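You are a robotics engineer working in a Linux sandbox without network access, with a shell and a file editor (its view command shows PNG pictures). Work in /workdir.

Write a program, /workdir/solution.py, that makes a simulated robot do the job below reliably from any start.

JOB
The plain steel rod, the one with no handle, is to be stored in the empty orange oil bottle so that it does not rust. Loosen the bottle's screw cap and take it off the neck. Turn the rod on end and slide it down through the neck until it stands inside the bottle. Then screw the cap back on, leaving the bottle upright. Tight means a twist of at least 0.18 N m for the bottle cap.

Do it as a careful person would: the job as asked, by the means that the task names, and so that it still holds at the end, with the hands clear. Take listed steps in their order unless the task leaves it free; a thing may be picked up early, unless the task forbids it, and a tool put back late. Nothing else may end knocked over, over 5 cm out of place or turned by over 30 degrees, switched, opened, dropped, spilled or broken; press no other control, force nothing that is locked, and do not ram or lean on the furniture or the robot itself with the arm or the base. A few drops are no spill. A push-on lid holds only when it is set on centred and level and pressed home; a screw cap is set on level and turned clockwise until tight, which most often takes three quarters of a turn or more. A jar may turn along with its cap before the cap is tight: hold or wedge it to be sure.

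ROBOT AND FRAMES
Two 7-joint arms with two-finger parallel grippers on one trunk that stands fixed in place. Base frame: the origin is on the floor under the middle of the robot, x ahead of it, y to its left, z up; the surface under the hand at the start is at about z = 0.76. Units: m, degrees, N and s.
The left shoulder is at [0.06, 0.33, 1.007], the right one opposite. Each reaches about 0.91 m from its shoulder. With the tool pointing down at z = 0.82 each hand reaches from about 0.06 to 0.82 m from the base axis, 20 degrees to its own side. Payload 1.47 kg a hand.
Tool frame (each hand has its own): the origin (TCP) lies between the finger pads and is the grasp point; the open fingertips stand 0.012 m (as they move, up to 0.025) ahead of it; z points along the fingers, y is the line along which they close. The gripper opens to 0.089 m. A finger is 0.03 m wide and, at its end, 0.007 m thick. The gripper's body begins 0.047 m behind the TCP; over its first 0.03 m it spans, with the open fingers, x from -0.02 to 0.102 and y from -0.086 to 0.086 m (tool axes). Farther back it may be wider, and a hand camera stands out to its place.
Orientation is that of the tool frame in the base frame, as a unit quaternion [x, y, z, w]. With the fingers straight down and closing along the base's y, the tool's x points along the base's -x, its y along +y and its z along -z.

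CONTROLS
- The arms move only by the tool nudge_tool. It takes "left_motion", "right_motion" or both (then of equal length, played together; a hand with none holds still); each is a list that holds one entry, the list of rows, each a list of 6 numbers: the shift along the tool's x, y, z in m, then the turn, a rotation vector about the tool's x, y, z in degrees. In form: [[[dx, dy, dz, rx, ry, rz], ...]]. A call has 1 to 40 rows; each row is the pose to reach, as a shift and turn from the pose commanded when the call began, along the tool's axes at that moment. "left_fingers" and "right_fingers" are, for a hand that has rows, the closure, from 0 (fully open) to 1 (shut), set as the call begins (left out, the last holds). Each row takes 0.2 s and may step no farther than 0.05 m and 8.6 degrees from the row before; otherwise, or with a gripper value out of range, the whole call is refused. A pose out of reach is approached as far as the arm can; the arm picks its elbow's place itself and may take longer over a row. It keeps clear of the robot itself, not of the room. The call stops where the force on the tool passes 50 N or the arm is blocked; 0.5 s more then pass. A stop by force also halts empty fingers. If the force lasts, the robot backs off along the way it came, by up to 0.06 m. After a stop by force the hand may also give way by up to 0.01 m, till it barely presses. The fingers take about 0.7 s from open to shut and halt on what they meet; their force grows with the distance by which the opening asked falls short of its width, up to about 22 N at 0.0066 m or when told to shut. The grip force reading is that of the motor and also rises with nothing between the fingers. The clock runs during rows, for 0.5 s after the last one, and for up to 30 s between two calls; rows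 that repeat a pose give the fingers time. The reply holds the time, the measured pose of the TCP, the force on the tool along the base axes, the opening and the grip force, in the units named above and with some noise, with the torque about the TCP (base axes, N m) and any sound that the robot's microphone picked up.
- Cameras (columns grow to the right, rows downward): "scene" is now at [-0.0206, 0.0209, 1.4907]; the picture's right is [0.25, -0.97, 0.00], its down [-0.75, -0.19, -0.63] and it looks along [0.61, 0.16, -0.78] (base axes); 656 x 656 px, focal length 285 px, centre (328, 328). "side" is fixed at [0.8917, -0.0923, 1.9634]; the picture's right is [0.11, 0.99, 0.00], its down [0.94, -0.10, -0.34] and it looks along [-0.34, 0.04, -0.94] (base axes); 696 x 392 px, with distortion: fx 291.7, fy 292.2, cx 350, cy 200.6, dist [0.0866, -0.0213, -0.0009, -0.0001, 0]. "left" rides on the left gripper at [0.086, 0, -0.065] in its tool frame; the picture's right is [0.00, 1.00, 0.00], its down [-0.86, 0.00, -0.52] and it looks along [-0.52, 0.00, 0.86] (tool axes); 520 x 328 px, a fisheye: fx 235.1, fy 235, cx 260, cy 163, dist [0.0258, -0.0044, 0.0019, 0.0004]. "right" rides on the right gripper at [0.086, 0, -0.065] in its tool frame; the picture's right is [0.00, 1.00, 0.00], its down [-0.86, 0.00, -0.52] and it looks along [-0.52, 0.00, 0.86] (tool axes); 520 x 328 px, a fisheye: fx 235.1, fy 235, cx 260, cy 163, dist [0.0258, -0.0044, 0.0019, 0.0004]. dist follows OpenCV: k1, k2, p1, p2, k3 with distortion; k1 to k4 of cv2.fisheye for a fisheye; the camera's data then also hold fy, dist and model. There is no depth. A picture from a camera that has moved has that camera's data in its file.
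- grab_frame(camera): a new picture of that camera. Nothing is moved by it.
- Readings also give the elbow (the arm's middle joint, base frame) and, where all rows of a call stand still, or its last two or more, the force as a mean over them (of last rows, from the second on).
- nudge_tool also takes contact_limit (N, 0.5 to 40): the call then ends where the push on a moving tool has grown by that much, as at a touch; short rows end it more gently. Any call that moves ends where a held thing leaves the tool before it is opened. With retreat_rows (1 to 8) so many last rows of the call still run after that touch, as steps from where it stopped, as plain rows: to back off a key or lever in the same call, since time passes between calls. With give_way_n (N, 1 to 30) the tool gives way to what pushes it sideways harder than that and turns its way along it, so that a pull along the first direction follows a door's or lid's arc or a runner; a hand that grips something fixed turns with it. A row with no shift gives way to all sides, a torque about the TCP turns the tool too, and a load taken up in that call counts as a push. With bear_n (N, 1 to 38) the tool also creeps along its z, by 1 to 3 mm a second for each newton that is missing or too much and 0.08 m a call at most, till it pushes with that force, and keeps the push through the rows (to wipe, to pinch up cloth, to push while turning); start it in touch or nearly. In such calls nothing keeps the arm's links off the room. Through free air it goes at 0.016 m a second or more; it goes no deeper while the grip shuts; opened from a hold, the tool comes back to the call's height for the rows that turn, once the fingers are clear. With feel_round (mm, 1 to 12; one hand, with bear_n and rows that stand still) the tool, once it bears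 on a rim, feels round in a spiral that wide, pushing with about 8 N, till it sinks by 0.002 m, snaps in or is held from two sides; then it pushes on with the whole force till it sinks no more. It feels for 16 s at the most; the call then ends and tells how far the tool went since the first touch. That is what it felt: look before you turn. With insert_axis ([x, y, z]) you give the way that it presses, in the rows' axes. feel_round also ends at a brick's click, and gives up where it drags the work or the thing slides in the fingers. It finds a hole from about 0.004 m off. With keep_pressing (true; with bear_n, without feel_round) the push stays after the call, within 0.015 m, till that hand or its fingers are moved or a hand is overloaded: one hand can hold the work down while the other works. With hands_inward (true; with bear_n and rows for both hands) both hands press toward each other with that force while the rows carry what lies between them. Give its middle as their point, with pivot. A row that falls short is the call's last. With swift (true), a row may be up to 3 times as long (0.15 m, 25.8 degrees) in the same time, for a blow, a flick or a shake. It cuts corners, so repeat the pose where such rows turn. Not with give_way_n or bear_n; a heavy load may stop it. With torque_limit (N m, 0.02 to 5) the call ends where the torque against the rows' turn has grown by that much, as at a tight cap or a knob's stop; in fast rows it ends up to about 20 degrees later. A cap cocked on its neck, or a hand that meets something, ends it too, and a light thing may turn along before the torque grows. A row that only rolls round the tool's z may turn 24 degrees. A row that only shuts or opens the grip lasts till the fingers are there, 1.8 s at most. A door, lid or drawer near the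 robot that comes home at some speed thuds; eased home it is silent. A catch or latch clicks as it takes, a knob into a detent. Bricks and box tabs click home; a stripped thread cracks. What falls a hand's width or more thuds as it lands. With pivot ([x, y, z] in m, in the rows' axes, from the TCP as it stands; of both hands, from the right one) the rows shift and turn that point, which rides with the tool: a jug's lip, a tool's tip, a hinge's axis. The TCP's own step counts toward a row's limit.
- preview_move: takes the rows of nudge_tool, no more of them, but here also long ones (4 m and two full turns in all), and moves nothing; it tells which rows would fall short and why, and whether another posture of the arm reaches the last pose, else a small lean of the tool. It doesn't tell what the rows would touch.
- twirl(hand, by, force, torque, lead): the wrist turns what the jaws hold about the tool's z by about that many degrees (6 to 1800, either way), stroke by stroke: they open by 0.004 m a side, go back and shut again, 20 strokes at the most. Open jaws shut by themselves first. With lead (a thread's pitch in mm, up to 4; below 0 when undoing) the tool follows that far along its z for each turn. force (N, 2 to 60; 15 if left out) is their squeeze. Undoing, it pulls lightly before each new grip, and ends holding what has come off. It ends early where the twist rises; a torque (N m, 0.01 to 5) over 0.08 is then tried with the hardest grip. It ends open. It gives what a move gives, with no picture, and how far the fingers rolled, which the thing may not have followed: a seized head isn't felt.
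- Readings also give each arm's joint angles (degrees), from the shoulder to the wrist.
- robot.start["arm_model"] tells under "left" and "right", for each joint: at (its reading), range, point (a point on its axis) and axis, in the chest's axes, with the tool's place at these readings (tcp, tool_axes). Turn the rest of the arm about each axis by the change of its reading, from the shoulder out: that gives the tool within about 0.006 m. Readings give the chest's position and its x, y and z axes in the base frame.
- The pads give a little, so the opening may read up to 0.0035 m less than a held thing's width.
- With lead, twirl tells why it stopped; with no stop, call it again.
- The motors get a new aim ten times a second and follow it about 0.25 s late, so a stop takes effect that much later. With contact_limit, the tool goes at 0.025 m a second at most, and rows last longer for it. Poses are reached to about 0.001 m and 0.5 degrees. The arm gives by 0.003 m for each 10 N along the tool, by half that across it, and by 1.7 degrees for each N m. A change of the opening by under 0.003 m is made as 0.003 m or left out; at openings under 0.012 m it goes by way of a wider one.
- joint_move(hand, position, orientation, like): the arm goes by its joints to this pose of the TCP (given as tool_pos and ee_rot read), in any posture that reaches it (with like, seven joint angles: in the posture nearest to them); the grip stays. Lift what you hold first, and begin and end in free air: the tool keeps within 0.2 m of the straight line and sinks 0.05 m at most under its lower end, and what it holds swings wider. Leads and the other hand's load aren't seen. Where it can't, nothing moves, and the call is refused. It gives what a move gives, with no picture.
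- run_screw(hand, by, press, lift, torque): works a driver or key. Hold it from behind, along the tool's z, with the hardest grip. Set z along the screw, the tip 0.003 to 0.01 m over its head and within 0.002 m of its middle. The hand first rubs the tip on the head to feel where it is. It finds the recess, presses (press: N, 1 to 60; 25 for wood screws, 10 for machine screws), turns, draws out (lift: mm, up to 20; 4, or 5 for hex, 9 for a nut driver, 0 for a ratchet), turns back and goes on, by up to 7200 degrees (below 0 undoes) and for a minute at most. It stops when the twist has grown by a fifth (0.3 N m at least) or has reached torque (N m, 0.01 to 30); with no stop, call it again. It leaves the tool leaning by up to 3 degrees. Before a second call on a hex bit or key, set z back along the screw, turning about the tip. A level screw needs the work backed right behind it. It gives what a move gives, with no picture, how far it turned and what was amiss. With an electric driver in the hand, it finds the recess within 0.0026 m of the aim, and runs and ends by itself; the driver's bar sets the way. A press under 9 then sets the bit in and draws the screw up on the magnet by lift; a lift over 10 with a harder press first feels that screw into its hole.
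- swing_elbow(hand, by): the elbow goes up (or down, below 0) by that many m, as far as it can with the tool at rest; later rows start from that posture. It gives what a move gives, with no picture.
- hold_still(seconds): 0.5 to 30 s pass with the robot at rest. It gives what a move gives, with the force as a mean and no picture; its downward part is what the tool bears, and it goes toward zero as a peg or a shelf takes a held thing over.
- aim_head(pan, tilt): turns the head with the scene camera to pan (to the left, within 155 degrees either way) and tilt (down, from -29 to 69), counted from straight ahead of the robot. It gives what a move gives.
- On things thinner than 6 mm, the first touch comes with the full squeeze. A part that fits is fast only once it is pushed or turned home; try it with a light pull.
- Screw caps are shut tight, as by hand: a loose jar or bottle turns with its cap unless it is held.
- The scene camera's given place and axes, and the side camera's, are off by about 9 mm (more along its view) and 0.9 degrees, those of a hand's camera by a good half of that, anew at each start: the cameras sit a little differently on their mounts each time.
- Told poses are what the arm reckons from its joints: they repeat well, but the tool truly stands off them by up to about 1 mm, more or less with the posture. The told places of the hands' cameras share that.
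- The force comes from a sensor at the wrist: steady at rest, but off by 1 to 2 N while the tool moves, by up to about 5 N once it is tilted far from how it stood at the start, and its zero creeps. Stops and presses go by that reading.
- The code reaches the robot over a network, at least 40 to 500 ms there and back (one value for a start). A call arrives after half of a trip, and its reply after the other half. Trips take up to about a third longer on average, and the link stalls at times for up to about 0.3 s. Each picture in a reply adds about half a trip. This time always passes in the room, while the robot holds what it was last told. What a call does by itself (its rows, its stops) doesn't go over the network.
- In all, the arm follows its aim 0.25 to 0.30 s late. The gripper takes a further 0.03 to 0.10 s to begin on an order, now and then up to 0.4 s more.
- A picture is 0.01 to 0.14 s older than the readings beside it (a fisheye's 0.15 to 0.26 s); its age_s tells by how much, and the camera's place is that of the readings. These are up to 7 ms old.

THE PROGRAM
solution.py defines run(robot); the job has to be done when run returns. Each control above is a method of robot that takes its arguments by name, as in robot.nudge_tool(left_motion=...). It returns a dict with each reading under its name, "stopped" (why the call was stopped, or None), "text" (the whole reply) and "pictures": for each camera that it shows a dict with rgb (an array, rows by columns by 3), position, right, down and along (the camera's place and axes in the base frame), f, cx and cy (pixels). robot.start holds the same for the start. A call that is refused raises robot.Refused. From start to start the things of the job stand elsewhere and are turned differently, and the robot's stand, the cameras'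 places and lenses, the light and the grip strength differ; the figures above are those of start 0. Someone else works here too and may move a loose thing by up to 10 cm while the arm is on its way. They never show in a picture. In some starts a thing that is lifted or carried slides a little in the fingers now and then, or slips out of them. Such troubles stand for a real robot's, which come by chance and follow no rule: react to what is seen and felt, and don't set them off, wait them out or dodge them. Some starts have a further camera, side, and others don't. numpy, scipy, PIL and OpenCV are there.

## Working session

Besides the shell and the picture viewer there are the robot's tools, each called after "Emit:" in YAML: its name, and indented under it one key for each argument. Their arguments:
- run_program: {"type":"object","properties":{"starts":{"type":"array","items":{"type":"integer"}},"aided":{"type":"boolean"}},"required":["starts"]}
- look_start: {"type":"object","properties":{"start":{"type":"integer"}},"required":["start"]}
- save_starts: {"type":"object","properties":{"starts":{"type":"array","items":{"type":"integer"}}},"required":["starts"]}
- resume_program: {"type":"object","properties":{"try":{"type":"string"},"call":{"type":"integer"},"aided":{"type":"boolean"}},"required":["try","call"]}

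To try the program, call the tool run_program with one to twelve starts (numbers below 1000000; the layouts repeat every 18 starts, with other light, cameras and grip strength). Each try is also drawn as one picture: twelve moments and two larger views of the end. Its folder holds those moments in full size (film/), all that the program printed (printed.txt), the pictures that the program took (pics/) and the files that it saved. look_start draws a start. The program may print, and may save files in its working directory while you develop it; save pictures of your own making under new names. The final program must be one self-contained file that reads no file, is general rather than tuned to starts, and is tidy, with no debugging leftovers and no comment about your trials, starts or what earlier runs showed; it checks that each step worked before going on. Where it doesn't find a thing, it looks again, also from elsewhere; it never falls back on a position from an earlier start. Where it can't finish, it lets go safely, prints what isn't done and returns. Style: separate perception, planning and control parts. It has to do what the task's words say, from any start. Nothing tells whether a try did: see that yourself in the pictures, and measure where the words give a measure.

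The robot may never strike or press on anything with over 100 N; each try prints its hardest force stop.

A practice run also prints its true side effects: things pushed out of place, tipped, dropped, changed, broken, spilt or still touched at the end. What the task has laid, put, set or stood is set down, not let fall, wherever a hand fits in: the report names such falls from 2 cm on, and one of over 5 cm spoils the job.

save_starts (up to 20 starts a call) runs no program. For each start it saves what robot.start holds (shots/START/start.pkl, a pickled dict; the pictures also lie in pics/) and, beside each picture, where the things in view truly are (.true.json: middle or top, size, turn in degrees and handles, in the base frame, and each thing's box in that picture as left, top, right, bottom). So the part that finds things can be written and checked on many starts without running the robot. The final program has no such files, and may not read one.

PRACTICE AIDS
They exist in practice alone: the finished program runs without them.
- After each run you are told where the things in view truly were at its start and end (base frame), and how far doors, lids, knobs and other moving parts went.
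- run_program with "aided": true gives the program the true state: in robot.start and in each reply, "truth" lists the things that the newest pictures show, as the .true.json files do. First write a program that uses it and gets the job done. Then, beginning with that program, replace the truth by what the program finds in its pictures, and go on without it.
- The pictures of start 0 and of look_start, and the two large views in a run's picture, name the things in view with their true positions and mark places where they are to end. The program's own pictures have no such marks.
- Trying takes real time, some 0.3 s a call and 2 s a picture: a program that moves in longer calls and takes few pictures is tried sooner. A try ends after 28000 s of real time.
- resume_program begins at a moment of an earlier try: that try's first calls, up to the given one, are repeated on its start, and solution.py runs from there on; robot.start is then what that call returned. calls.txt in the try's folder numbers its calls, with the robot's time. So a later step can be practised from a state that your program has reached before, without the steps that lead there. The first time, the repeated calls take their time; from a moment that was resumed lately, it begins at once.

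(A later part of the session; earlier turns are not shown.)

```bash
cd /workdir && cat src/c_plan.py src/b4_rod.py
```

```text
# ----------------------------------------------------------------------------------------------------------------
# Planning: free ways for an arm
# ----------------------------------------------------------------------------------------------------------------

RANDOM = np.random.default_rng(0)
CARRY_HEIGHT = 0.06         # of a load that is carried low, over the table


class Arm:
    """One arm's kinematics, for many postures at once. Like the robot, it follows a path with least joint motion."""

    def __init__(self, start, hand):
        model = start["arm_model"][hand]
        origin, chest = np.array(start["chest position"]), np.array(start["chest axes"]).T
        self.rest, self.range = np.radians(model["at"]), np.radians(model["range"])
        self.points = np.array(model["point"]) @ chest.T + origin
        self.axes = np.array(model["axis"]) @ chest.T
        self.axes /= np.linalg.norm(self.axes, axis=1, keepdims=True)
        self.tcp = chest @ model["tcp"] + origin
        self.tool = chest @ np.array(model["tool_axes"]).T
        self.shoulder = self.points[1]
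        self.side = 1 if hand == "left" else -1

    def forward(self, joints):
        """The TCP, the tool's axes, and each joint's point and axis."""
        turn, shift = np.tile(np.eye(3), (len(joints), 1, 1)), np.zeros((len(joints), 3))
        points, axes = [], []
        for point, axis, angle in zip(self.points, self.axes, (joints - self.rest).T):
            points.append(turn @ point + shift)
            axes.append(turn @ axis)
            turn = turn @ Rotation.from_rotvec(angle[:, None] * axis).as_matrix()
            shift = points[-1] - turn @ point
        return turn @ self.tcp + shift, turn @ self.tool, np.stack(points, 1), np.stack(axes, 1)

    def follow(self, joints, poses):
        """Step to nearby poses. Gives the joints, and a margin that is below 0 where the arm can't follow."""
        wanted = tool_axes(poses)
        for _ in range(3):
            tcp, tool, points, axes = self.forward(joints)
            turn = 0.5 * np.cross(tool, wanted, axis=1).sum(2)
            error = np.concatenate([poses[:, :3] - tcp, 0.3 * turn], 1)
            jacobian = np.concatenate([np.cross(axes, tcp[:, None] - points), 0.3 * axes], 2)
            gram = jacobian.transpose(0, 2, 1) @ jacobian
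            step = (jacobian @ np.linalg.solve(gram + 1e-6 * np.eye(6), error[..., None]))[..., 0]
            joints = joints + np.clip(step, -0.25, 0.25)
        to_stop = np.minimum(joints - self.range[:, 0], self.range[:, 1] - joints).min(1)
        agility = np.sqrt(np.abs(np.linalg.eigvalsh(gram)[:, 0]))
        margin = np.minimum((np.degrees(to_stop) - 3) / 15, (agility - 0.015) / 0.04)
        return joints, np.where(np.linalg.norm(error, axis=1) < 0.002, margin, -2.0)

    def solve(self, joints, goal):
        """The joints for a pose, found from a rough posture."""
        joints = np.array([joints], float)
        for _ in range(12):
            joints, _ = self.follow(joints, goal[None])
        return joints[0]

    def spheres(self, joints, opening, load):
        """Centres and radii of spheres round the upper arm (4), the forearm and wrist (6), the hand and its load."""
        tcp, tool, points, axes = self.forward(joints)
        shoulder, upper, elbow, wrist = points[:, 1], points[:, 2], points[:, 3], points[:, 5]
        fore = axes[:, 4] * ((elbow - wrist) * axes[:, 4]).sum(1, keepdims=True)
        links = [shoulder + (upper - shoulder) * k for k in (0.3, 0.65, 1.0)] + [elbow]
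        links += [wrist + fore * k for k in (0.85, 0.6, 0.4, 0.2, 0.0)]
        side = opening / 2
        hand = np.array([[0, 0, -0.247, 0.052], [0, 0, -0.19, 0.045], [0, 0, -0.135, 0.052], [0, 0, -0.085, 0.056],
                         [0.082, 0, -0.068, 0.03], [0.05, 0, -0.1, 0.025],
                         [0, side + 0.02, -0.04, 0.024], [0, -side - 0.02, -0.04, 0.024],
                         [0, side + 0.004, 0.005, 0.018], [0, -side - 0.004, 0.005, 0.018], *load])
        centres = np.concatenate([np.stack(links, 1), tcp[:, None] + hand[:, :3] @ tool.transpose(0, 2, 1)], 1)
        return centres, np.r_[0.08, 0.08, 0.08, 0.095, 0.07, 0.065, 0.06, 0.06, 0.062, hand[:, 3]]


def capsule(a, b, radius):
    return np.r_[a, b, radius]


def gaps(centres, radii, capsules):
    """The gap between each sphere and the nearest capsule."""
    capsules = np.asarray(capsules)
    foot, along = capsules[:, :3], capsules[:, 3:6] - capsules[:, :3]
    offset = centres[..., None, :] - foot
    share = np.clip((offset * along).sum(-1) / ((along ** 2).sum(-1) + 1e-12), 0, 1)
    return (np.linalg.norm(offset - share[..., None] * along, axis=-1) - capsules[:, 6]).min(-1) - radii


def trunk_capsules(arms):
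    """The arms' feet, the neck and the head."""
    feet = [capsule(arm.shoulder - UP * 0.27, arm.shoulder, 0.065) for arm in arms]
    return feet + [capsule(on_table(HEAD_PIVOT), HEAD_PIVOT, 0.035), capsule(HEAD_PIVOT, HEAD_PIVOT, 0.115)]


def bottle_capsules(bottle):
    sides = [bottle.foot + unit(bottle.heading) * k for k in (-0.028, 0.028)]
    return ([capsule(side, side + UP * (BODY_HEIGHT - 0.005), 0.043) for side in sides]
            + [capsule(bottle.foot, bottle.foot + UP * (CAP_TOP - 0.012), 0.022)])


def densify(waypoints, count):
    """count poses along the waypoints, leaving out the first, evenly spread by shift and turn."""
    waypoints = np.asarray(waypoints)
    run = np.r_[0, np.cumsum(leg_lengths(waypoints) + 1e-9)]
    at = np.linspace(0, run[-1], count + 1)[1:]
    return np.column_stack([np.interp(at, run, column) for column in waypoints.T])


def leg_lengths(waypoints):
    """The length of each leg in m, with a degree counted as 5 mm."""
    legs = np.diff(waypoints, axis=0)
    return np.maximum(np.linalg.norm(legs[:, :3], axis=1), 0.005 * np.linalg.norm(legs[:, 3:], axis=1))


@dataclass
class Scene:
    """What one arm's planning knows."""
    arm: Arm
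    joints: np.ndarray
    at: np.ndarray          # the hand's pose
    opening: float
    load: list              # spheres (x, y, z, radius) in the tool frame that cover what it holds
    trunk: list             # capsules
    other_arm: list         # capsules
    bottle: Bottle          # None until it is found
    bench: Bench            # None until it is mapped


@dataclass
class Route:
    waypoints: np.ndarray
    path: int               # which of the paths it leads to
    margin: float           # 1 is roomy, below 0 is not possible
    score: float
    joints: np.ndarray      # at that path's end


def clearance(scene, joints, at_work):
    """The margin of the arm to the robot, the table and the bottle. at_work names what the hand may be close to."""
    centres, radii = scene.arm.spheres(joints, scene.opening, scene.load)
    above = centres[..., 2] - radii - TABLE
    to_robot = gaps(centres[:, 2:], radii[2:], scene.trunk + scene.other_arm).min(1)
    to_self = np.linalg.norm(centres[:, 8:, None] - centres[:, None, :3], axis=-1) - radii[8:, None] - radii[:3]
    margins = [(to_robot - 0.005) / 0.04, to_self.min((1, 2)) / 0.03, (above[:, :10].min(1) - 0.04) / 0.03]
    if at_work != "table":
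        margins.append((above[:, 10:].min(1) - (0.02 if scene.bottle else 0.02 + CAP_TOP)) / 0.03)
    if scene.bottle:
        to_bottle = gaps(centres, radii, bottle_capsules(scene.bottle))
        margins.append((to_bottle[:, :11].min(1) - 0.015) / 0.04)
        if at_work != "bottle":
            margins.append((to_bottle[:, 11:].min(1) - 0.003) / 0.025)
    return np.min(margins, 0)


def rehearse(scene, joints, paths, at_work=None, leaving=False):
    """Follow many paths at once. Gives the joints at their ends and each path's least margin.

    An arm that is leaving a tight spot is allowed its first steps to get out of it.
    """
    count = int(np.ceil(max(leg_lengths(np.asarray(path)).sum() for path in paths) / 0.04)) + 1
    poses = np.stack([densify(path, count) for path in paths], 1)
    joints, agility = scene.arm.follow(np.broadcast_to(joints, (len(paths), 7)), np.array([path[0] for path in paths]))
    allowances = leaving * np.maximum(0.0, 0.3 - np.array([agility, clearance(scene, joints, at_work)]))
    least = np.full(len(paths), 1.5)
    for step, goal in enumerate(poses):
        alive = least > -0.5
        if not alive.any():
            break
        joints[alive], agility = scene.arm.follow(joints[alive], goal[alive])
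        margins = [agility, clearance(scene, joints[alive], at_work)] + allowances[:, alive] * max(0.0, 1 - step / 5)
        least[alive] = np.minimum(least[alive], margins.min(0))
    return joints, least


def swerve(start, goal):
    """A random way from start to goal that rises and swings aside, and makes its turns early or late."""
    shares = np.sort(RANDOM.uniform(-0.3, 1.3, (2, 5)).clip(0, 1), axis=0)
    vias = start + (goal - start) * shares
    vias[:, :3] += RANDOM.normal(0, [0.07, 0.07, 0.05], (2, 3)) * RANDOM.uniform() + UP * RANDOM.uniform(0, 0.12)
    return np.vstack([start, vias, goal])


def any_ways(scene, goal, count):
    """Ways to the goal: straight; up, across and down; with a load also one that turns last; and count that swerve."""
    start = scene.at
    raised = [shifted(end, UP * (max(start[2], goal[2]) - end[2])) for end in (start, goal)]
    ways = [np.array([start, goal]), np.array([start, *raised, goal])]
    if scene.load:
        ways.append(np.array([start, *(pose(via[:3], *start[3:]) for via in (*raised, goal)), goal]))
    return ways + [swerve(start, goal) for _ in range(count)]


def low_ways(scene, goal, count):
    """Ways that keep the load low, where a fall does no harm, and lift it only just short of the goal."""
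    load, ways = np.array(scene.load)[:, :3], []
    for _ in range(count + 12):
        lifted = shifted(goal, -unit(goal[3] + RANDOM.uniform(-50, 50)) * RANDOM.uniform(0.1, 0.16))
        middles = [shifted(end, tool_axes(end) @ load.mean(0)) for end in (scene.at, lifted)]
        low = densify(swerve(*middles), 12)
        offsets = tool_axes(low) @ load.T
        low[:, :2] -= offsets[:, :2].mean(2)
        low[:, 2] = TABLE + CARRY_HEIGHT - offsets[:, 2].min(1)
        ways.append(np.vstack([scene.at, low, lifted, goal]))
    return ways


def burden(scene, way):
    """What a way costs: its length, and more where a load, if it fell, could bounce off the bare part of the bench."""
    length = leg_lengths(way).sum()
    if not scene.load:
        return 0.15 * length
    poses = densify(way, 12)
    carried = poses[:, :3] + tool_axes(poses) @ np.mean(scene.load, 0)[:3]
    bounce = 0.07 + 0.5 * (carried[:, 2] - TABLE)
    return length * (0.3 + 1.5 * (1 - scene.bench.room(carried) / bounce).clip(0).mean())


def plan_route(scene, paths, at_work=None, ways_to=any_ways):
    """The best free way to the start of one of the paths, from which the arm can go on along it, or None."""
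    best, ample = None, 0.35 if scene.load is CAP_LOAD else 0.6 if scene.load else 1.0
    for count, enough in ((0, 0.9 * ample), (22, 0.45 * ample), (118, 0.0)):
        ways, index = [], []
        for number, (goal, *_) in enumerate(paths):
            nearest = scene.at[3] + wrap(goal[3] - scene.at[3])
            for heading in (nearest - 360, nearest, nearest + 360):
                if abs(heading - scene.at[3]) < 390:
                    ways += ways_to(scene, pose(goal[:3], heading, goal[4]), count)
            index += [number] * (len(ways) - len(index))
        index = np.array(index)
        joints, margin = rehearse(scene, scene.joints, ways, leaving=True)
        free = np.flatnonzero(margin > 0)
        if len(free):
            reached = [[paths[i][0], *paths[i]] for i in index[free]]
            joints[free], onward = rehearse(scene, joints[free], reached, at_work)
            margin[free] = np.minimum(margin[free], onward)
        score = np.minimum(margin, ample) - [burden(scene, way) for way in ways]
        k = np.where(margin > 0, score, -np.inf).argmax()
        if margin[k] > 0 and (best is None or score[k] > best.score):
            best = Route(ways[k], int(index[k]), margin[k], score[k], joints[k])
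        if best and best.margin > enough:
            break
    return best

# ----------------------------------------------------------------------------------------------------------------
# Perception: the rod
# ----------------------------------------------------------------------------------------------------------------

def rod_layers(view):
    """A picture's log brightness, and where it is pale like the bench, grey like steel, and not the bench."""
    rows, columns = np.indices(view.rgb.shape[:2])
    shown = view.shows(np.stack([columns, rows], -1))
    smooth = blur(view.rgb, 0.7)
    bench, grey = pale(smooth), smooth.min(-1) > 0.55 * smooth.max(-1)
    layers = [np.log(view.rgb.mean(-1) + 10), bench & shown, grey & shown, ~bench & shown]
    return np.stack(layers, -1).astype(np.float32)


def box(image, along, across, step):
    """The mean over a box of this size (m), in a chart with this step."""
    size = tuple(int(length / step) // 2 * 2 + 1 for length in (along, across))
    return cv2.blur(image, size, borderType=cv2.BORDER_CONSTANT)


def rod_score(chart, step, contrast):
    """For each spot of a chart of rod_layers, how much it looks like the middle of a rod that lies along the rows.

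    A rod has sharp straight streaks on both sides of its axis, and beyond them smooth ground that is alike on both
    sides. Up to half of it may reach out over the bench's edge.
    """
    def sides(image, inner, outer):
        image, shift = box(image, 0, outer - inner, step), round((inner + outer) / 2 / step)
        return np.array([np.roll(image, shift, 0), np.roll(image, -shift, 0)])

    light, bench, grey, _ = np.moveaxis(box(chart, 0.03, 0, step), -1, 0)
    slope = np.gradient(light, step, axis=0)
    sharp = np.abs(slope - box(slope, 0, 0.008, step))
    streaked = sides(sharp, 0.002, 0.006).min(0) - sides(sharp, 0.007, 0.012).mean(0)
    alike = np.clip((0.45 - np.ptp(sides(light, 0.008, 0.01), axis=0)) / 0.2, 0, 1)
    steel = np.tanh(np.maximum(streaked, 0) / contrast) * grey * alike
    lying = steel * sides(bench, 0.008, 0.01).prod(0)
    score = np.minimum(box(steel, ROD_LENGTH, 0, step), 2 * box(lying, ROD_LENGTH, 0, step))
    margin = round(0.014 / step)
    score[:margin] = score[-margin:] = 0
    return score


def best_rod(view, layers, middle, radius, headings, step, contrast):
    """The score, middle and heading of what looks most like a lying rod within the radius of the middle."""
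    found = []
    for heading in headings:
        grid = level_grid(middle, (radius + ROD_LENGTH / 2, radius + 0.014), step, heading)
        score = rod_score(sample(layers, view.project(grid)), step, contrast)
        spot = np.unravel_index(score.argmax(), score.shape)
        found.append((score[spot], grid[spot], heading))
    return max(found, key=lambda candidate: candidate[0])


def rod_end(view, layers, near, outward):
    """How well each spot round this one, going outward, fits as a rod's end; and the rod's width there."""
    step, window, inner = 0.0005, 20, slice(10, 45)
    strip = sample(layers, view.project(level_grid(near, (0.035, 0.0085), step, outward)))
    light, centre = strip[..., 0], len(strip) // 2
    detail = light - ndimage.gaussian_filter1d(light, 6, axis=0, mode="nearest")
    own = detail[:, inner].mean(1)
    likeness = np.where(strip[[0, -1], :, 3].max(0) > 0.5, (light[centre] - light[[0, -1]].max(0)) / 0.4,
                        own @ detail / (own @ own + 1e-6))
    fit = np.correlate(likeness.clip(-0.2, 1.2), np.repeat([1.0, -1.0], window), "same") / window
    ray = near - view.position
    parallax = 0.5 * ROD_RADIUS * (ray @ unit(outward)) / -ray[2]
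    slope = np.gradient(ndimage.gaussian_filter1d(light[:, inner].mean(1), 1.0))
    flanks = np.maximum([-slope[centre - 5:centre - 16:-1], slope[centre + 5:centre + 16]], 0) ** 3 + 1e-12
    width = step * (flanks @ np.arange(5, 16) / flanks.sum(1)).sum()
    return np.interp(np.arange(-30, 31) + parallax / step, np.arange(len(fit)) - len(fit) // 2, fit), width


def find_rod(view, middle, radius):
    """The rod that lies on the bench within the radius of the middle, thick end first, or None."""
    layers, middle = rod_layers(view), middle + UP * ROD_RADIUS
    score, middle, heading = best_rod(view, layers, middle, radius, np.arange(0.0, 180.0, 1.5), 0.00125, 12.0)
    if DEBUG: print('score %.2f' % score, end=' ')
    if score < 0.5:
        return None
    _, middle, heading = best_rod(view, layers, middle, 0.006, heading + np.arange(-3, 3.1, 0.25), 0.0005, 60.0)
    half = unit(heading) * ROD_LENGTH / 2
    for _ in range(2):
        ahead, width_ahead = rod_end(view, layers, middle + half, heading)
        behind, width_behind = rod_end(view, layers, middle - half, heading + 180)
        middle = middle + unit(heading) * 0.0005 * ((ahead + behind[::-1]).argmax() - 30)
    if DEBUG: print('ends %.2f widths %.1f %.1f' % ((ahead + behind[::-1]).max(), 1000 * width_ahead, 1000 * width_behind), end=' ')
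    return Rod(middle + np.outer([1, -1] if width_ahead > width_behind else [-1, 1], half))


def standing_score(view, feet):
    """For each spot of a grid on the bench, how much the view looks as if the rod stood on end there."""
    step, layers, under = 0.00125, rod_layers(view), on_table(view.position)
    offsets = feet - under
    ranges, facing = np.linalg.norm(offsets, axis=-1), heading_of(offsets.mean((0, 1)))
    bearings = wrap(np.degrees(np.arctan2(offsets[..., 1], offsets[..., 0])) - facing)
    heights, score = np.arange(0, ROD_LENGTH, step), np.zeros(ranges.shape)
    for radius in np.arange(max(ranges.min(), 0.06), ranges.max(), 0.004):
        turns = np.arange(-90, 90, np.degrees(step / radius))
        wall = under + radius * unit(facing + turns)[:, None] + heights[:, None] * UP
        along_ring = rod_score(sample(layers, view.project(wall)), step, 12.0)[:, len(heights) // 2]
        ring = np.abs(ranges - radius) <= 0.002
        score[ring] = np.interp(bearings[ring], turns, along_ring)
    return score


def find_standing_rod(views, middle, radius):
    """The foot of the rod that at least two of the views show standing on end near the middle, or None."""
    if len(views) < 2:
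        return None
    feet = level_grid(middle, (radius, radius), 0.001)
    scores = np.sort([standing_score(view, feet) for view in views], axis=0)
    best = np.unravel_index(scores.sum(0).argmax(), feet.shape[:2])
    if DEBUG: print('standing', scores[(slice(None), *best)].round(2), feet[best].round(4), end=' ')
    return feet[best] if scores[-2][best] > 0.5 else None


def find_hanging_rod(view, before, grip, ahead, length):
    """The rod that hangs from the grip and may lean along ahead, from what has changed since the picture before.

    Gives a point on its axis at the grip's height and its downward direction, or None.
    """
    change = np.log((view.rgb + 30) / (before.rgb + 30))
    change = np.tanh(np.abs(change - ndimage.median_filter(change, (1, 25, 1))).mean(-1) / 0.3)
    offsets, leans = np.arange(-0.024, 0.0241, 0.0005), np.radians(np.arange(-16, 16.1, 0.25))
    downs = np.sin(leans)[:, None] * ahead - np.cos(leans)[:, None] * UP
    depths = np.linspace(0.03, length - 0.008, 30)
    tops = grip + offsets[:, None, None] * ahead
    cover = np.array([sample(change, view.project(tops + depths[:, None] * down)).mean(1) for down in downs])
    cover = ndimage.gaussian_filter1d(cover, 4, axis=1)
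    score = cover[:, 24:-24] - 0.5 * (cover[:, :-48] + cover[:, 48:])
    lean, offset = np.unravel_index(score.argmax(), score.shape)
    if DEBUG: print('hang %.2f' % score.max(), end=' ')
    return (grip + offsets[24 + offset] * ahead, downs[lean]) if score.max() > 0.2 else None
```

```bash
cd /workdir && cat src/c_reach.py src/d_control.py
```

```text
# ----------------------------------------------------------------------------------------------------------------
# Planning: grips and places
# ----------------------------------------------------------------------------------------------------------------

HEADINGS = np.arange(0.0, 360.0, 30.0)
HOLD_HEADINGS = np.arange(70.0, 141.0, 10.0)
INSERT_HEADINGS = np.arange(75.0, 121.0, 15.0)
CAP_LOAD = [[0.0, 0.0, CAP_AHEAD, 0.02]]
ROD_LOAD = [[-x, 0.0, ROD_AHEAD, 0.006] for x in np.linspace(0.03, ROD_HANG, 8)]


def backed(hand_pose, distance):
    """The pose drawn back along its fingers."""
    return shifted(hand_pose, -tool_axes(hand_pose)[:, 2] * distance)


def turned(hand_pose, by):
    return hand_pose + [0.0, 0.0, 0.0, by, 0.0]


def top_grip(bottle, heading):
    """The grip from above on the bottle's cap, or on its bare neck."""
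    return pose(bottle.foot + UP * (CAP_TOP + CAP_GRIP), heading)


def side_grip(bottle):
    """The level grip across the bottle's body, from its end on the robot's right."""
    heading = 100 + wrap(bottle.heading - 100, 180)
    return pose(bottle.foot + UP * HOLD_HEIGHT - unit(heading) * HOLD_SHORT, heading, 0)


def turn_for_hold(scene, bottle):
    """The least turn of the bottle after which the arm can hold it well, or None."""
    best, best_margin = None, 0.0
    for turn in sorted([0.0, *wrap(HOLD_HEADINGS - bottle.heading, 180)], key=abs):
        choice = Bottle(bottle.foot, bottle.heading + turn)
        grip = side_grip(choice)
        if HOLD_HEADINGS[0] - 4 < grip[3] < HOLD_HEADINGS[-1] + 4:
            route = plan_route(replace(scene, bottle=choice, other_arm=[]), [[backed(grip, 0.1), grip]], "bottle")
            if route and route.margin > best_margin + 0.05:
                best, best_margin = turn, route.margin
            if best_margin > (0.7 if best else 0.4):
                break
    return best


def shift_aside(bottle, bench, points, loose):
    """A short shift of the bottle, over the bare bench and past the loose points, that leaves room round the points."""
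    shifts = level_grid(np.zeros(3), (0.12, 0.12), 0.01).reshape(-1, 3)
    ways = shifts[:, None] * np.linspace(0, 1, 7)[:, None]
    gap, past = (bottle.distance(spots - ways[:, :, None]).min(2, initial=most)
                 for spots, most in ((points, 0.11), (loose, 0.03)))
    room = bench.room(bottle.foot + ways).clip(0, 0.08)
    free = ((gap >= gap[:, :1] - 0.002) & (past >= past[:, :1] - 0.002) & (room >= room[:, :1] - 0.005)).all(1)
    cost = 0.3 * np.linalg.norm(shifts, axis=1) + 0.15 * np.linalg.norm(bottle.foot + shifts - WORK_AREA, axis=1)
    return shifts[np.where(free, gap[:, -1] - cost, -np.inf).argmax()]


def parking_spot(bottle, bench, rod):
    """A bare spot for the cap, to the left of the bottle and well inside the bench's edge."""
    spots = level_grid(on_table([WORK_AREA[0], bottle.foot[1] + 0.2]), (0.1, 0.12), 0.01).reshape(-1, 3)
    gap = np.minimum(bottle.distance(spots), np.linalg.norm(spots[:, None] - rod.points, axis=-1).min(1))
    detour = np.linalg.norm(spots - bottle.foot, axis=1) + 2 * np.maximum(spots[:, 0] - WORK_AREA[0], 0)
    score = bench.room(spots).clip(0, 0.12) + 2 * gap.clip(0, 0.125) - 0.2 * detour
    return spots[score.argmax()]


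def cap_grip(middle, heading, pitch=90.0):
    """The grip across the cap with this middle that keeps the fingertips off the table."""
    slant = np.radians(pitch)
    room = middle[2] - TABLE - 0.002 - FINGER_HALF_WIDTH * abs(np.cos(slant))
    return backed(pose(middle, heading, pitch), max(CAP_AHEAD, FINGERTIP - room / np.sin(slant)))


def cap_carries(cap, bottle):
    """Paths that take the upright cap, lift it straight up and carry it across to over the bottle."""
    paths = []
    for heading in HEADINGS:
        grip, over = cap_grip(cap.middle, heading), backed(top_grip(bottle, heading), CAP_HOVER)
        paths.append([backed(grip, 0.05), grip, backed(grip, over[2] - grip[2]), over])
    return paths


def seat_search(seated):
    """Poses at which to try the cap on the neck: as aimed, and then ever farther off."""
    return [seated] + [shifted(seated, -0.0014 * ring * unit(seated[3] + turn))
                       for ring in (1, 2, 3) for turn in sorted(np.arange(-180, 180, 60 / ring), key=abs)]


def cap_moves(cap, away):
    """Ways to get the loose cap nearer to upright, best first: paths to it, pitch and headings to set it down.

    A quarter turn of the hand's pitch takes a cap from upside down onto its side, and from its side upright. Left on
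    its side, it must not point at the bottle (away is the heading from that), for the hand leans that way to take it.
    """
    def grips(headings, pitch):
        return [[backed(cap_grip(cap.middle, heading, pitch), back) for back in (0.05, 0.0)] for heading in headings]

    if cap.top[2] > 0.5:
        return [(grips(HEADINGS, 90), 90, HEADINGS)]
    if cap.top[2] < -0.5:
        return [(grips(HEADINGS, 112), 30, away + np.arange(-105, 106, 15)), (grips(HEADINGS, 90), 90, HEADINGS)]
    heading = heading_of(cap.top)
    return [(grips([heading], 112), 35, HEADINGS), (grips([heading, heading + 180], 90), 90, (away - 90, away + 90))]


def is_handy(cap, bottle):
    """Whether the cap stands upright, clear of the bottle and of the hand that is to hold the bottle."""
    return cap.top[2] > 0.5 and bottle.distance(cap.middle) > 0.07 and cap.middle[1] > bottle.foot[1] + 0.04


def rod_grip(rod, end):
    """The grip from above on one end of the lying rod, with the rod behind the tool's x."""
    heading = heading_of(rod.ends[end] - rod.ends[1 - end])
    return pose(on_table(rod.ends[end]) + unit(heading) * (FINGER_HALF_WIDTH - ROD_BITE) + UP * FINGERTIP, heading)


def standing_grips(arm, foot):
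    """Paths that bring the level hand down round the top of the rod that stands on this foot."""
    return [[pose(foot + UP * height - unit(heading) * (ROD_AHEAD - ROD_RADIUS), heading, 0)
             for height in (ROD_HANG + 0.1, ROD_HANG)] for heading in -arm.side * INSERT_HEADINGS]


def insertions(arm, bottle):
    """Paths that lower the hanging rod from over the bottle's mouth until the fingers are at its rim."""
    rim = bottle.foot + UP * RIM_HEIGHT
    return [[pose(rim + UP * height - unit(heading) * ROD_AHEAD, heading, 0)
             for height in (ROD_HANG + 0.04, FINGER_HALF_WIDTH)] for heading in -arm.side * INSERT_HEADINGS]


def best_rod_end(scene, rod, blocked):
    """The end by which the arm can best take the rod and then put it in, or None.

    The thick end holds better. A spot where the fingers were blocked before is the last choice.
    """
    scores = {}
    for end in (0, 1):
        grip = rod_grip(rod, end)
        there = plan_route(scene, [[backed(grip, 0.12), grip, backed(grip, 0.06)]], "table")
        loaded = there and replace(scene, joints=there.joints, at=backed(grip, 0.06), opening=0.01, load=ROD_LOAD)
        onward = loaded and plan_route(loaded, insertions(scene.arm, scene.bottle), "bottle", low_ways)
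        if onward:
            room = scene.bench.room(grip[:3])[0]
            scores[end] = min(there.margin, onward.margin, 0.7) + 25 * min(room, 0.04) - 0.15 * end
            scores[end] -= sum(np.linalg.norm(spot - grip[:3]) < 0.02 for spot in blocked)
    return max(scores, key=scores.get, default=None)

# ----------------------------------------------------------------------------------------------------------------
# Control: the robot
# ----------------------------------------------------------------------------------------------------------------

class Hand:
    """One arm with its gripper. All hands share one dict of the robot's newest readings."""

    def __init__(self, robot, readings, name):
        self.robot, self.readings, self.name = robot, readings, name
        self.arm = Arm(robot.start, name)
        self.mount = np.zeros(6)            # how its camera sits off the told place
        self.load = []                      # spheres that cover what it holds

    def read(self, what):
        return np.array(self.readings[f"{self.name}_{what}"], float)

    @property
    def position(self):
        return self.read("tool_pos")

    @property
    def axes(self):
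        return Rotation.from_quat(self.read("ee_rot")).as_matrix()

    @property
    def pose(self):
        x, y, z = self.axes.T
        return pose(self.position, heading_of([-y[1], y[0]]), np.degrees(np.arctan2(-z[2], x[2])))

    @property
    def joints(self):
        return np.radians(self.read("joint angles"))

    @property
    def opening(self):
        return float(self.read("width"))

    def call(self, control, **arguments):
        reply = getattr(self.robot, control)(**arguments)
        self.readings.update(reply)
        return reply

    def nudge(self, rows, opening=None, **options):
        options[f"{self.name}_motion"] = [np.asarray(rows, float).tolist()]
        if opening is not None:
            options[f"{self.name}_fingers"] = float(np.clip(1 - opening / FULL_OPENING, 0, 1))
        return self.call("nudge_tool", **options)

    def rows_to(self, poses):
        position, axes = self.position, self.axes
        turns = Rotation.from_matrix(axes.T @ tool_axes(poses)).as_rotvec(degrees=True)
        return np.hstack([(poses[:, :3] - position) @ axes, turns])

    def glide(self, waypoints, step=0.035, **options):
        """Go along the waypoints, at most step a row, easing in and out. Gives why it was stopped, or None."""
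        waypoints = np.array(waypoints, float)
        waypoints[:, 3] += 360 * np.round((self.pose[3] - waypoints[0, 3]) / 360)
        waypoints = np.vstack([self.pose, waypoints])
        run = np.r_[0, np.cumsum(leg_lengths(waypoints) + 1e-9)]
        calls = int(np.ceil(run[-1] / min(0.8, 24 * step)))
        for begin, end in zip(*[np.linspace(0, run[-1], calls + 1)[k:] for k in (0, 1)]):
            count = int(np.ceil(1.5 * (end - begin) / step))
            share = np.linspace(0, 1, count + 1)[1:]
            at = np.r_[begin + (end - begin) * share ** 2 * (3 - 2 * share), end]
            poses = np.column_stack([np.interp(at, run, column) for column in waypoints.T])
            stopped = self.nudge(self.rows_to(poses), **options)["stopped"]
            if stopped:
                return stopped
        return None

    def move(self, *waypoints, step=0.035):
        """Go along the waypoints through free air, and make sure of having arrived."""
        stopped = self.glide(waypoints, step)
        off = np.linalg.norm(self.position - waypoints[-1][:3])
        if not stopped and 0.001 < off < 0.02:
            stopped = self.glide(waypoints[-1:], step)
            off = np.linalg.norm(self.position - waypoints[-1][:3])
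        if stopped and "left the tool" in stopped:
            raise Failure(f"what the {self.name} hand held has slipped out")
        if stopped or off > 0.004:
            raise Failure(f"the {self.name} hand did not get where it was sent ({stopped or 'out of reach'})")

    def feel(self, goal, force=4.0, step=0.003):
        """Go slowly toward the goal. True where a touch ended the move."""
        return self.glide([goal], step, contact_limit=force) is not None

    def open(self, opening=FULL_OPENING):
        self.nudge(np.zeros((1, 6)), opening)
        self.load = []

    def shut(self):
        self.nudge(np.zeros((2, 6)), 0.0)

    def holds(self, widths):
        return widths[0] < self.opening < widths[1] and self.read("grip_force") > 8

    def look(self):
        self.call("hold_still", seconds=0.5)
        return View(self.call("grab_frame", camera=self.name)["pictures"][self.name], self.mount)


@dataclass
class World:
    """What is known of the things."""
    bench: Bench = None
    bottle: Bottle = None
    capped: bool = True
    cap_spot: np.ndarray = None     # where the loose cap was last known
    rod: Rod = None                 # as it was last seen lying
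    rod_spot: np.ndarray = None     # where it was last known
    rod_inside: bool = False
    rod_may_stand: bool = False
    rod_may_lean: bool = False
    rod_may_be_inside: bool = False

    def note_rod_gone(self, pitch):
        """Note what may have become of the rod, which has left a hand with this pitch over its last known spot."""
        self.rod_may_stand = abs(pitch) < 20
        self.rod_may_lean = self.bottle.distance(self.rod_spot) < ROD_LENGTH
        self.rod_may_be_inside = np.linalg.norm(self.rod_spot - self.bottle.foot) < 0.025

    def loose_points(self):
        """Points on those of the job's things that lie loose on the bench."""
        cap, rod = [] if self.capped else [self.cap_spot], [] if self.rod_inside else self.rod.points
        return np.reshape([*cap, *rod], (-1, 3))


class Body:
    """Both arms and the head, and their moves through free air."""

    def __init__(self, robot, world):
        self.robot, self.world = robot, world
        readings = dict(robot.start)
        self.left, self.right = self.hands = [Hand(robot, readings, name) for name in ("left", "right")]

    def other(self, hand):
        return self.right if hand is self.left else self.left

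    def scene(self, hand):
        other = self.other(hand)
        centres, radii = other.arm.spheres(other.joints[None], other.opening, other.load)
        other_arm = [capsule(centre, centre, radius) for centre, radius in zip(centres[0], radii)]
        return Scene(hand.arm, hand.joints, hand.pose, hand.opening, hand.load,
                     trunk_capsules([hand.arm, other.arm]), other_arm, self.world.bottle, self.world.bench)

    def travel(self, hand, paths, at_work=None, ways_to=any_ways):
        """Go to the start of one of the paths, from which the arm can go on along it. Gives that path."""
        route = plan_route(self.scene(hand), paths, at_work, ways_to)
        if route is None:
            raise NoWay(f"the {hand.name} hand has no free way")
        hand.move(*route.waypoints, step=0.022 if hand.load else 0.035)
        return paths[route.path]

    def home(self, hand):
        """The hand's resting pose, on its own side and away from the bottle."""
        side = hand.arm.side
        aside = max(0.42, side * self.world.bottle.foot[1] + 0.24) if self.world.bottle else 0.42
        return pose([0.38, side * aside, TABLE + 0.33], 180 + side * 80)

    def go_home(self, hand):
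        """Go to the resting pose, and take a roomy posture there."""
        home = self.home(hand)
        try:
            self.travel(hand, [[pose(home[:3], heading)] for heading in (home[3], hand.pose[3])])
        except NoWay:
            self.travel(hand, [[pose(home[:3], heading, pitch)] for heading in HEADINGS[::2] for pitch in (0, 45, 90)])
        like = hand.arm.solve(np.radians(HOME_POSTURE), home)
        if np.abs(like - hand.joints).max() > 0.2:
            with suppress(self.robot.Refused):
                hand.call("joint_move", hand=hand.name, position=home[:3].tolist(), like=np.degrees(like).tolist(),
                          orientation=Rotation.from_matrix(tool_axes(home)).as_quat().tolist())

    def make_way(self, hand):
        """Get the other hand out of this one's way."""
        other = self.other(hand)
        if np.linalg.norm(other.position - self.home(other)[:3]) > 0.1:
            self.go_home(other)

    def clear_hands(self):
        """Send both hands home; one that is hemmed in by the other goes last."""
        try:
            self.go_home(self.right)
        except NoWay:
            self.go_home(self.left)
            self.go_home(self.right)
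        else:
            self.go_home(self.left)

    def look_from(self, hand, poses):
        """The hand's view from one of these poses, or None where it can get to none of them."""
        try:
            self.travel(hand, [[one] for one in poses])
        except NoWay:
            return None
        return hand.look()

    def look_down(self, hand, point):
        return self.look_from(hand, [pose(point, heading) for heading in (hand.pose[3], *HEADINGS[::2])])

    def aim_head(self, point):
        direction = point - HEAD_PIVOT
        self.robot.aim_head(pan=heading_of(direction),
                            tilt=float(np.degrees(np.arctan2(-direction[2], np.hypot(*direction[:2])))))

    def head_picture(self):
        return self.robot.grab_frame(camera="scene")["pictures"]["scene"]
```

```bash
cd /workdir && ls runs | tail -8 && grep -n "score\|rod" runs/036_start229/log.txt | cut -c1-220 | tail -60; cat dev/x_odd.py
```

```text
032_start230
033_start230
034_start230
035_start230
036_start1015
036_start228
036_start229
036_start231
93:[480]      #226 best_rod_end: 0 | 
94:[495]      #230 find_rod: at [[0.523, 0.608], [0.696, 0.608]] err along 568.9 across -107.7 turn -65.8 | score 0.70 ends 0.96 widths 9.3 9.6 
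95:[495] #230 choose_rod_grip
96:[497]      #231 best_rod_end: 1 | 
97:[504]      #234 find_rod: at [[0.675, 0.521], [0.675, 0.694]] err along 595.1 across -167.7 turn 24.0 | score 0.58 ends 1.14 widths 6.9 12.6 
98:[504] FAIL in reach_over_rod the rod can't be made out | cap {'centre': [0.33, 0.332, 0.77], 'yaw': 105.0, 'tilt': 0, 'foot_top_z': [0.76, 0.78], 'seen': 496.7} rod {'centre': [0.28, 0.132, 0.85], 'yaw': 66.0, 'tilt':
100:[523] #243 store_rod
103:[535] #251 take_rod
104:[535] #251 reach_round_lying_rod
105:[535] #251 approach_rod
106:[535] #251 reach_over_rod
109:[544]      #255 find_rod: NONE | score 0.49 
111:[554]      #259 find_rod: NONE | score 0.40 
112:[561]      #263 find_rod: NONE | score 0.31 
113:[569]      #267 find_rod: NONE | score 0.44 
114:[575]      #271 find_rod: NONE | score 0.28 
115:[591]      #276 find_rod: NONE | score 0.34 
116:[597]      #279 find_rod: NONE | score 0.25 
117:[605]      #283 find_rod: NONE | score 0.30 
118:[612]      #287 find_rod: NONE | score 0.20 
119:[619]      #291 find_rod: NONE | score 0.23 
120:[625]      #294 find_rod: NONE | score 0.19 
121:[625] FAIL in search_rod the rod is not seen on the bench | cap {'centre': [0.33, 0.332, 0.77], 'yaw': 105.0, 'tilt': 0, 'foot_top_z': [0.76, 0.78], 'seen': 625.3} rod {'centre': [0.28, 0.132, 0.85], 'yaw': 66.0, 'ti
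122:[625] #294 account_for_rod
134:[656] FAIL in account_for_rod the rod was not seen, so the bottle has been moved aside | cap {'centre': [0.33, 0.332, 0.77], 'yaw': 105.0, 'tilt': 0, 'foot_top_z': [0.76, 0.78], 'seen': 656.1} rod {'centre': [0.404, 
136:[676] #324 store_rod
139:[690] #333 take_rod
140:[690] #333 reach_round_lying_rod
141:[690] #333 approach_rod
142:[690] #333 reach_over_rod
145:[698]      #336 find_rod: NONE | score 0.43 
147:[705]      #339 find_rod: at [[0.551, 0.771], [0.55, 0.598]] err along 677.0 across -134.7 turn -179.5 | score 0.54 ends 0.92 widths 8.3 5.6 
148:[705] #339 choose_rod_grip
149:[708]      #340 best_rod_end: 1 | 
150:[716]      #343 find_rod: at [[0.59, 0.607], [0.763, 0.608]] err along 602.3 across -261.8 turn -88.8 | score 0.60 ends 0.62 widths 8.6 9.4 
151:[716] #343 choose_rod_grip
152:[718]      #344 best_rod_end: 0 | 
154:[734]      #348 find_rod: NONE | score 0.43 
157:[755]      #353 find_rod: NONE | score 0.49 
159:[765]      #357 find_rod: at [[0.71, 0.567], [0.709, 0.74]] err along 648.7 across -294.4 turn 1.5 | score 0.54 ends 1.15 widths 8.3 10.8 
160:[765] #357 choose_rod_grip
161:[768]      #358 best_rod_end: 0 | 
163:[768] FAIL in reach_over_rod the left hand has no free way | cap {'centre': [0.33, 0.332, 0.77], 'yaw': 105.0, 'tilt': 0, 'foot_top_z': [0.76, 0.78], 'seen': 767.9} rod {'centre': [0.404, 0.01, 0.85], 'yaw': 89.0, 't
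165:[786] #365 store_rod
168:[800] #374 take_rod
169:[800] #374 reach_round_lying_rod
170:[800] #374 approach_rod
171:[800] #374 reach_over_rod
176:[810]      #377 find_rod: NONE | score 0.36 
177:[816]      #380 find_rod: NONE | score 0.44 
178:[824]      #384 find_rod: NONE | score 0.47 
179:[830]      #387 find_rod: NONE | score 0.31 
180:[847]      #393 find_rod: NONE | score 0.35 
181:[854]      #397 find_rod: NONE | score 0.27 
182:[862]      #401 find_rod: NONE | score 0.28 
183:[868]      #404 find_rod: NONE | score 0.23 
184:[876]      #408 find_rod: NONE | score 0.28 
185:[882]      #411 find_rod: NONE | score 0.23 
186:[882] FAIL in search_rod the rod is not seen on the bench | cap {'centre': [0.33, 0.332, 0.77], 'yaw': 105.0, 'tilt': 0, 'foot_top_z': [0.76, 0.78], 'seen': 882.0} rod {'centre': [0.404, 0.01, 0.85], 'yaw': 89.0, 'ti
187:[882] #411 account_for_rod

_store=Job.store_rod; _S={}
def _lean(job):
    h=job.take_rod(); B=job.world.bottle; paths=[]
    for hd,d in ((side_grip(B)[3],.062),):
        p=pose(B.foot-unit(hd)*(d+.07)+UP*.004,hd,24); ax=tool_axes(p); p=shifted(p,ax@[ROD_HANG,0,-ROD_AHEAD])
    job.body.travel(h,[[shifted(p,UP*.06-unit(hd)*.04)]],'bottle')
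    h.feel(p); h.open(ROD_OPENING); h.move(backed(h.pose,.04),shifted(backed(h.pose,.04),UP*.1)); h.move(pose(B.foot-unit(p[3])*.15+UP*.26,p[3],0))
    print(T.get('steel rod')); h.load=ROD_LOAD; raise Failure('TEST leaned')
_lower=Job.lower_rod; _choose=Job.choose_rod_grip
def _drop(job,hand,down,before):
    hand.move(shifted(hand.pose,down*.16),step=.01); hand.open(ROD_OPENING); hand.shut(); hand.load=ROD_LOAD; raise Failure('TEST dropped in')
def _left(self):
    self.body.make_way(self.left); self.left.open(ROD_OPENING); end=best_rod_end(self.body.scene(self.left),self.world.rod,self.blocked)
    print('TEST left',end)
    return (self.left,end) if end is not None else _choose(self)
def _st(job):
    if not _S:
        _S[1]=1; y=job.world.bottle.foot[1]
        if y<-.1: Job.choose_rod_grip=_left
        elif y>.13: Job.lower_rod=_drop
        else: _lean(job)
    _store(job)
Job.store_rod=_st
```

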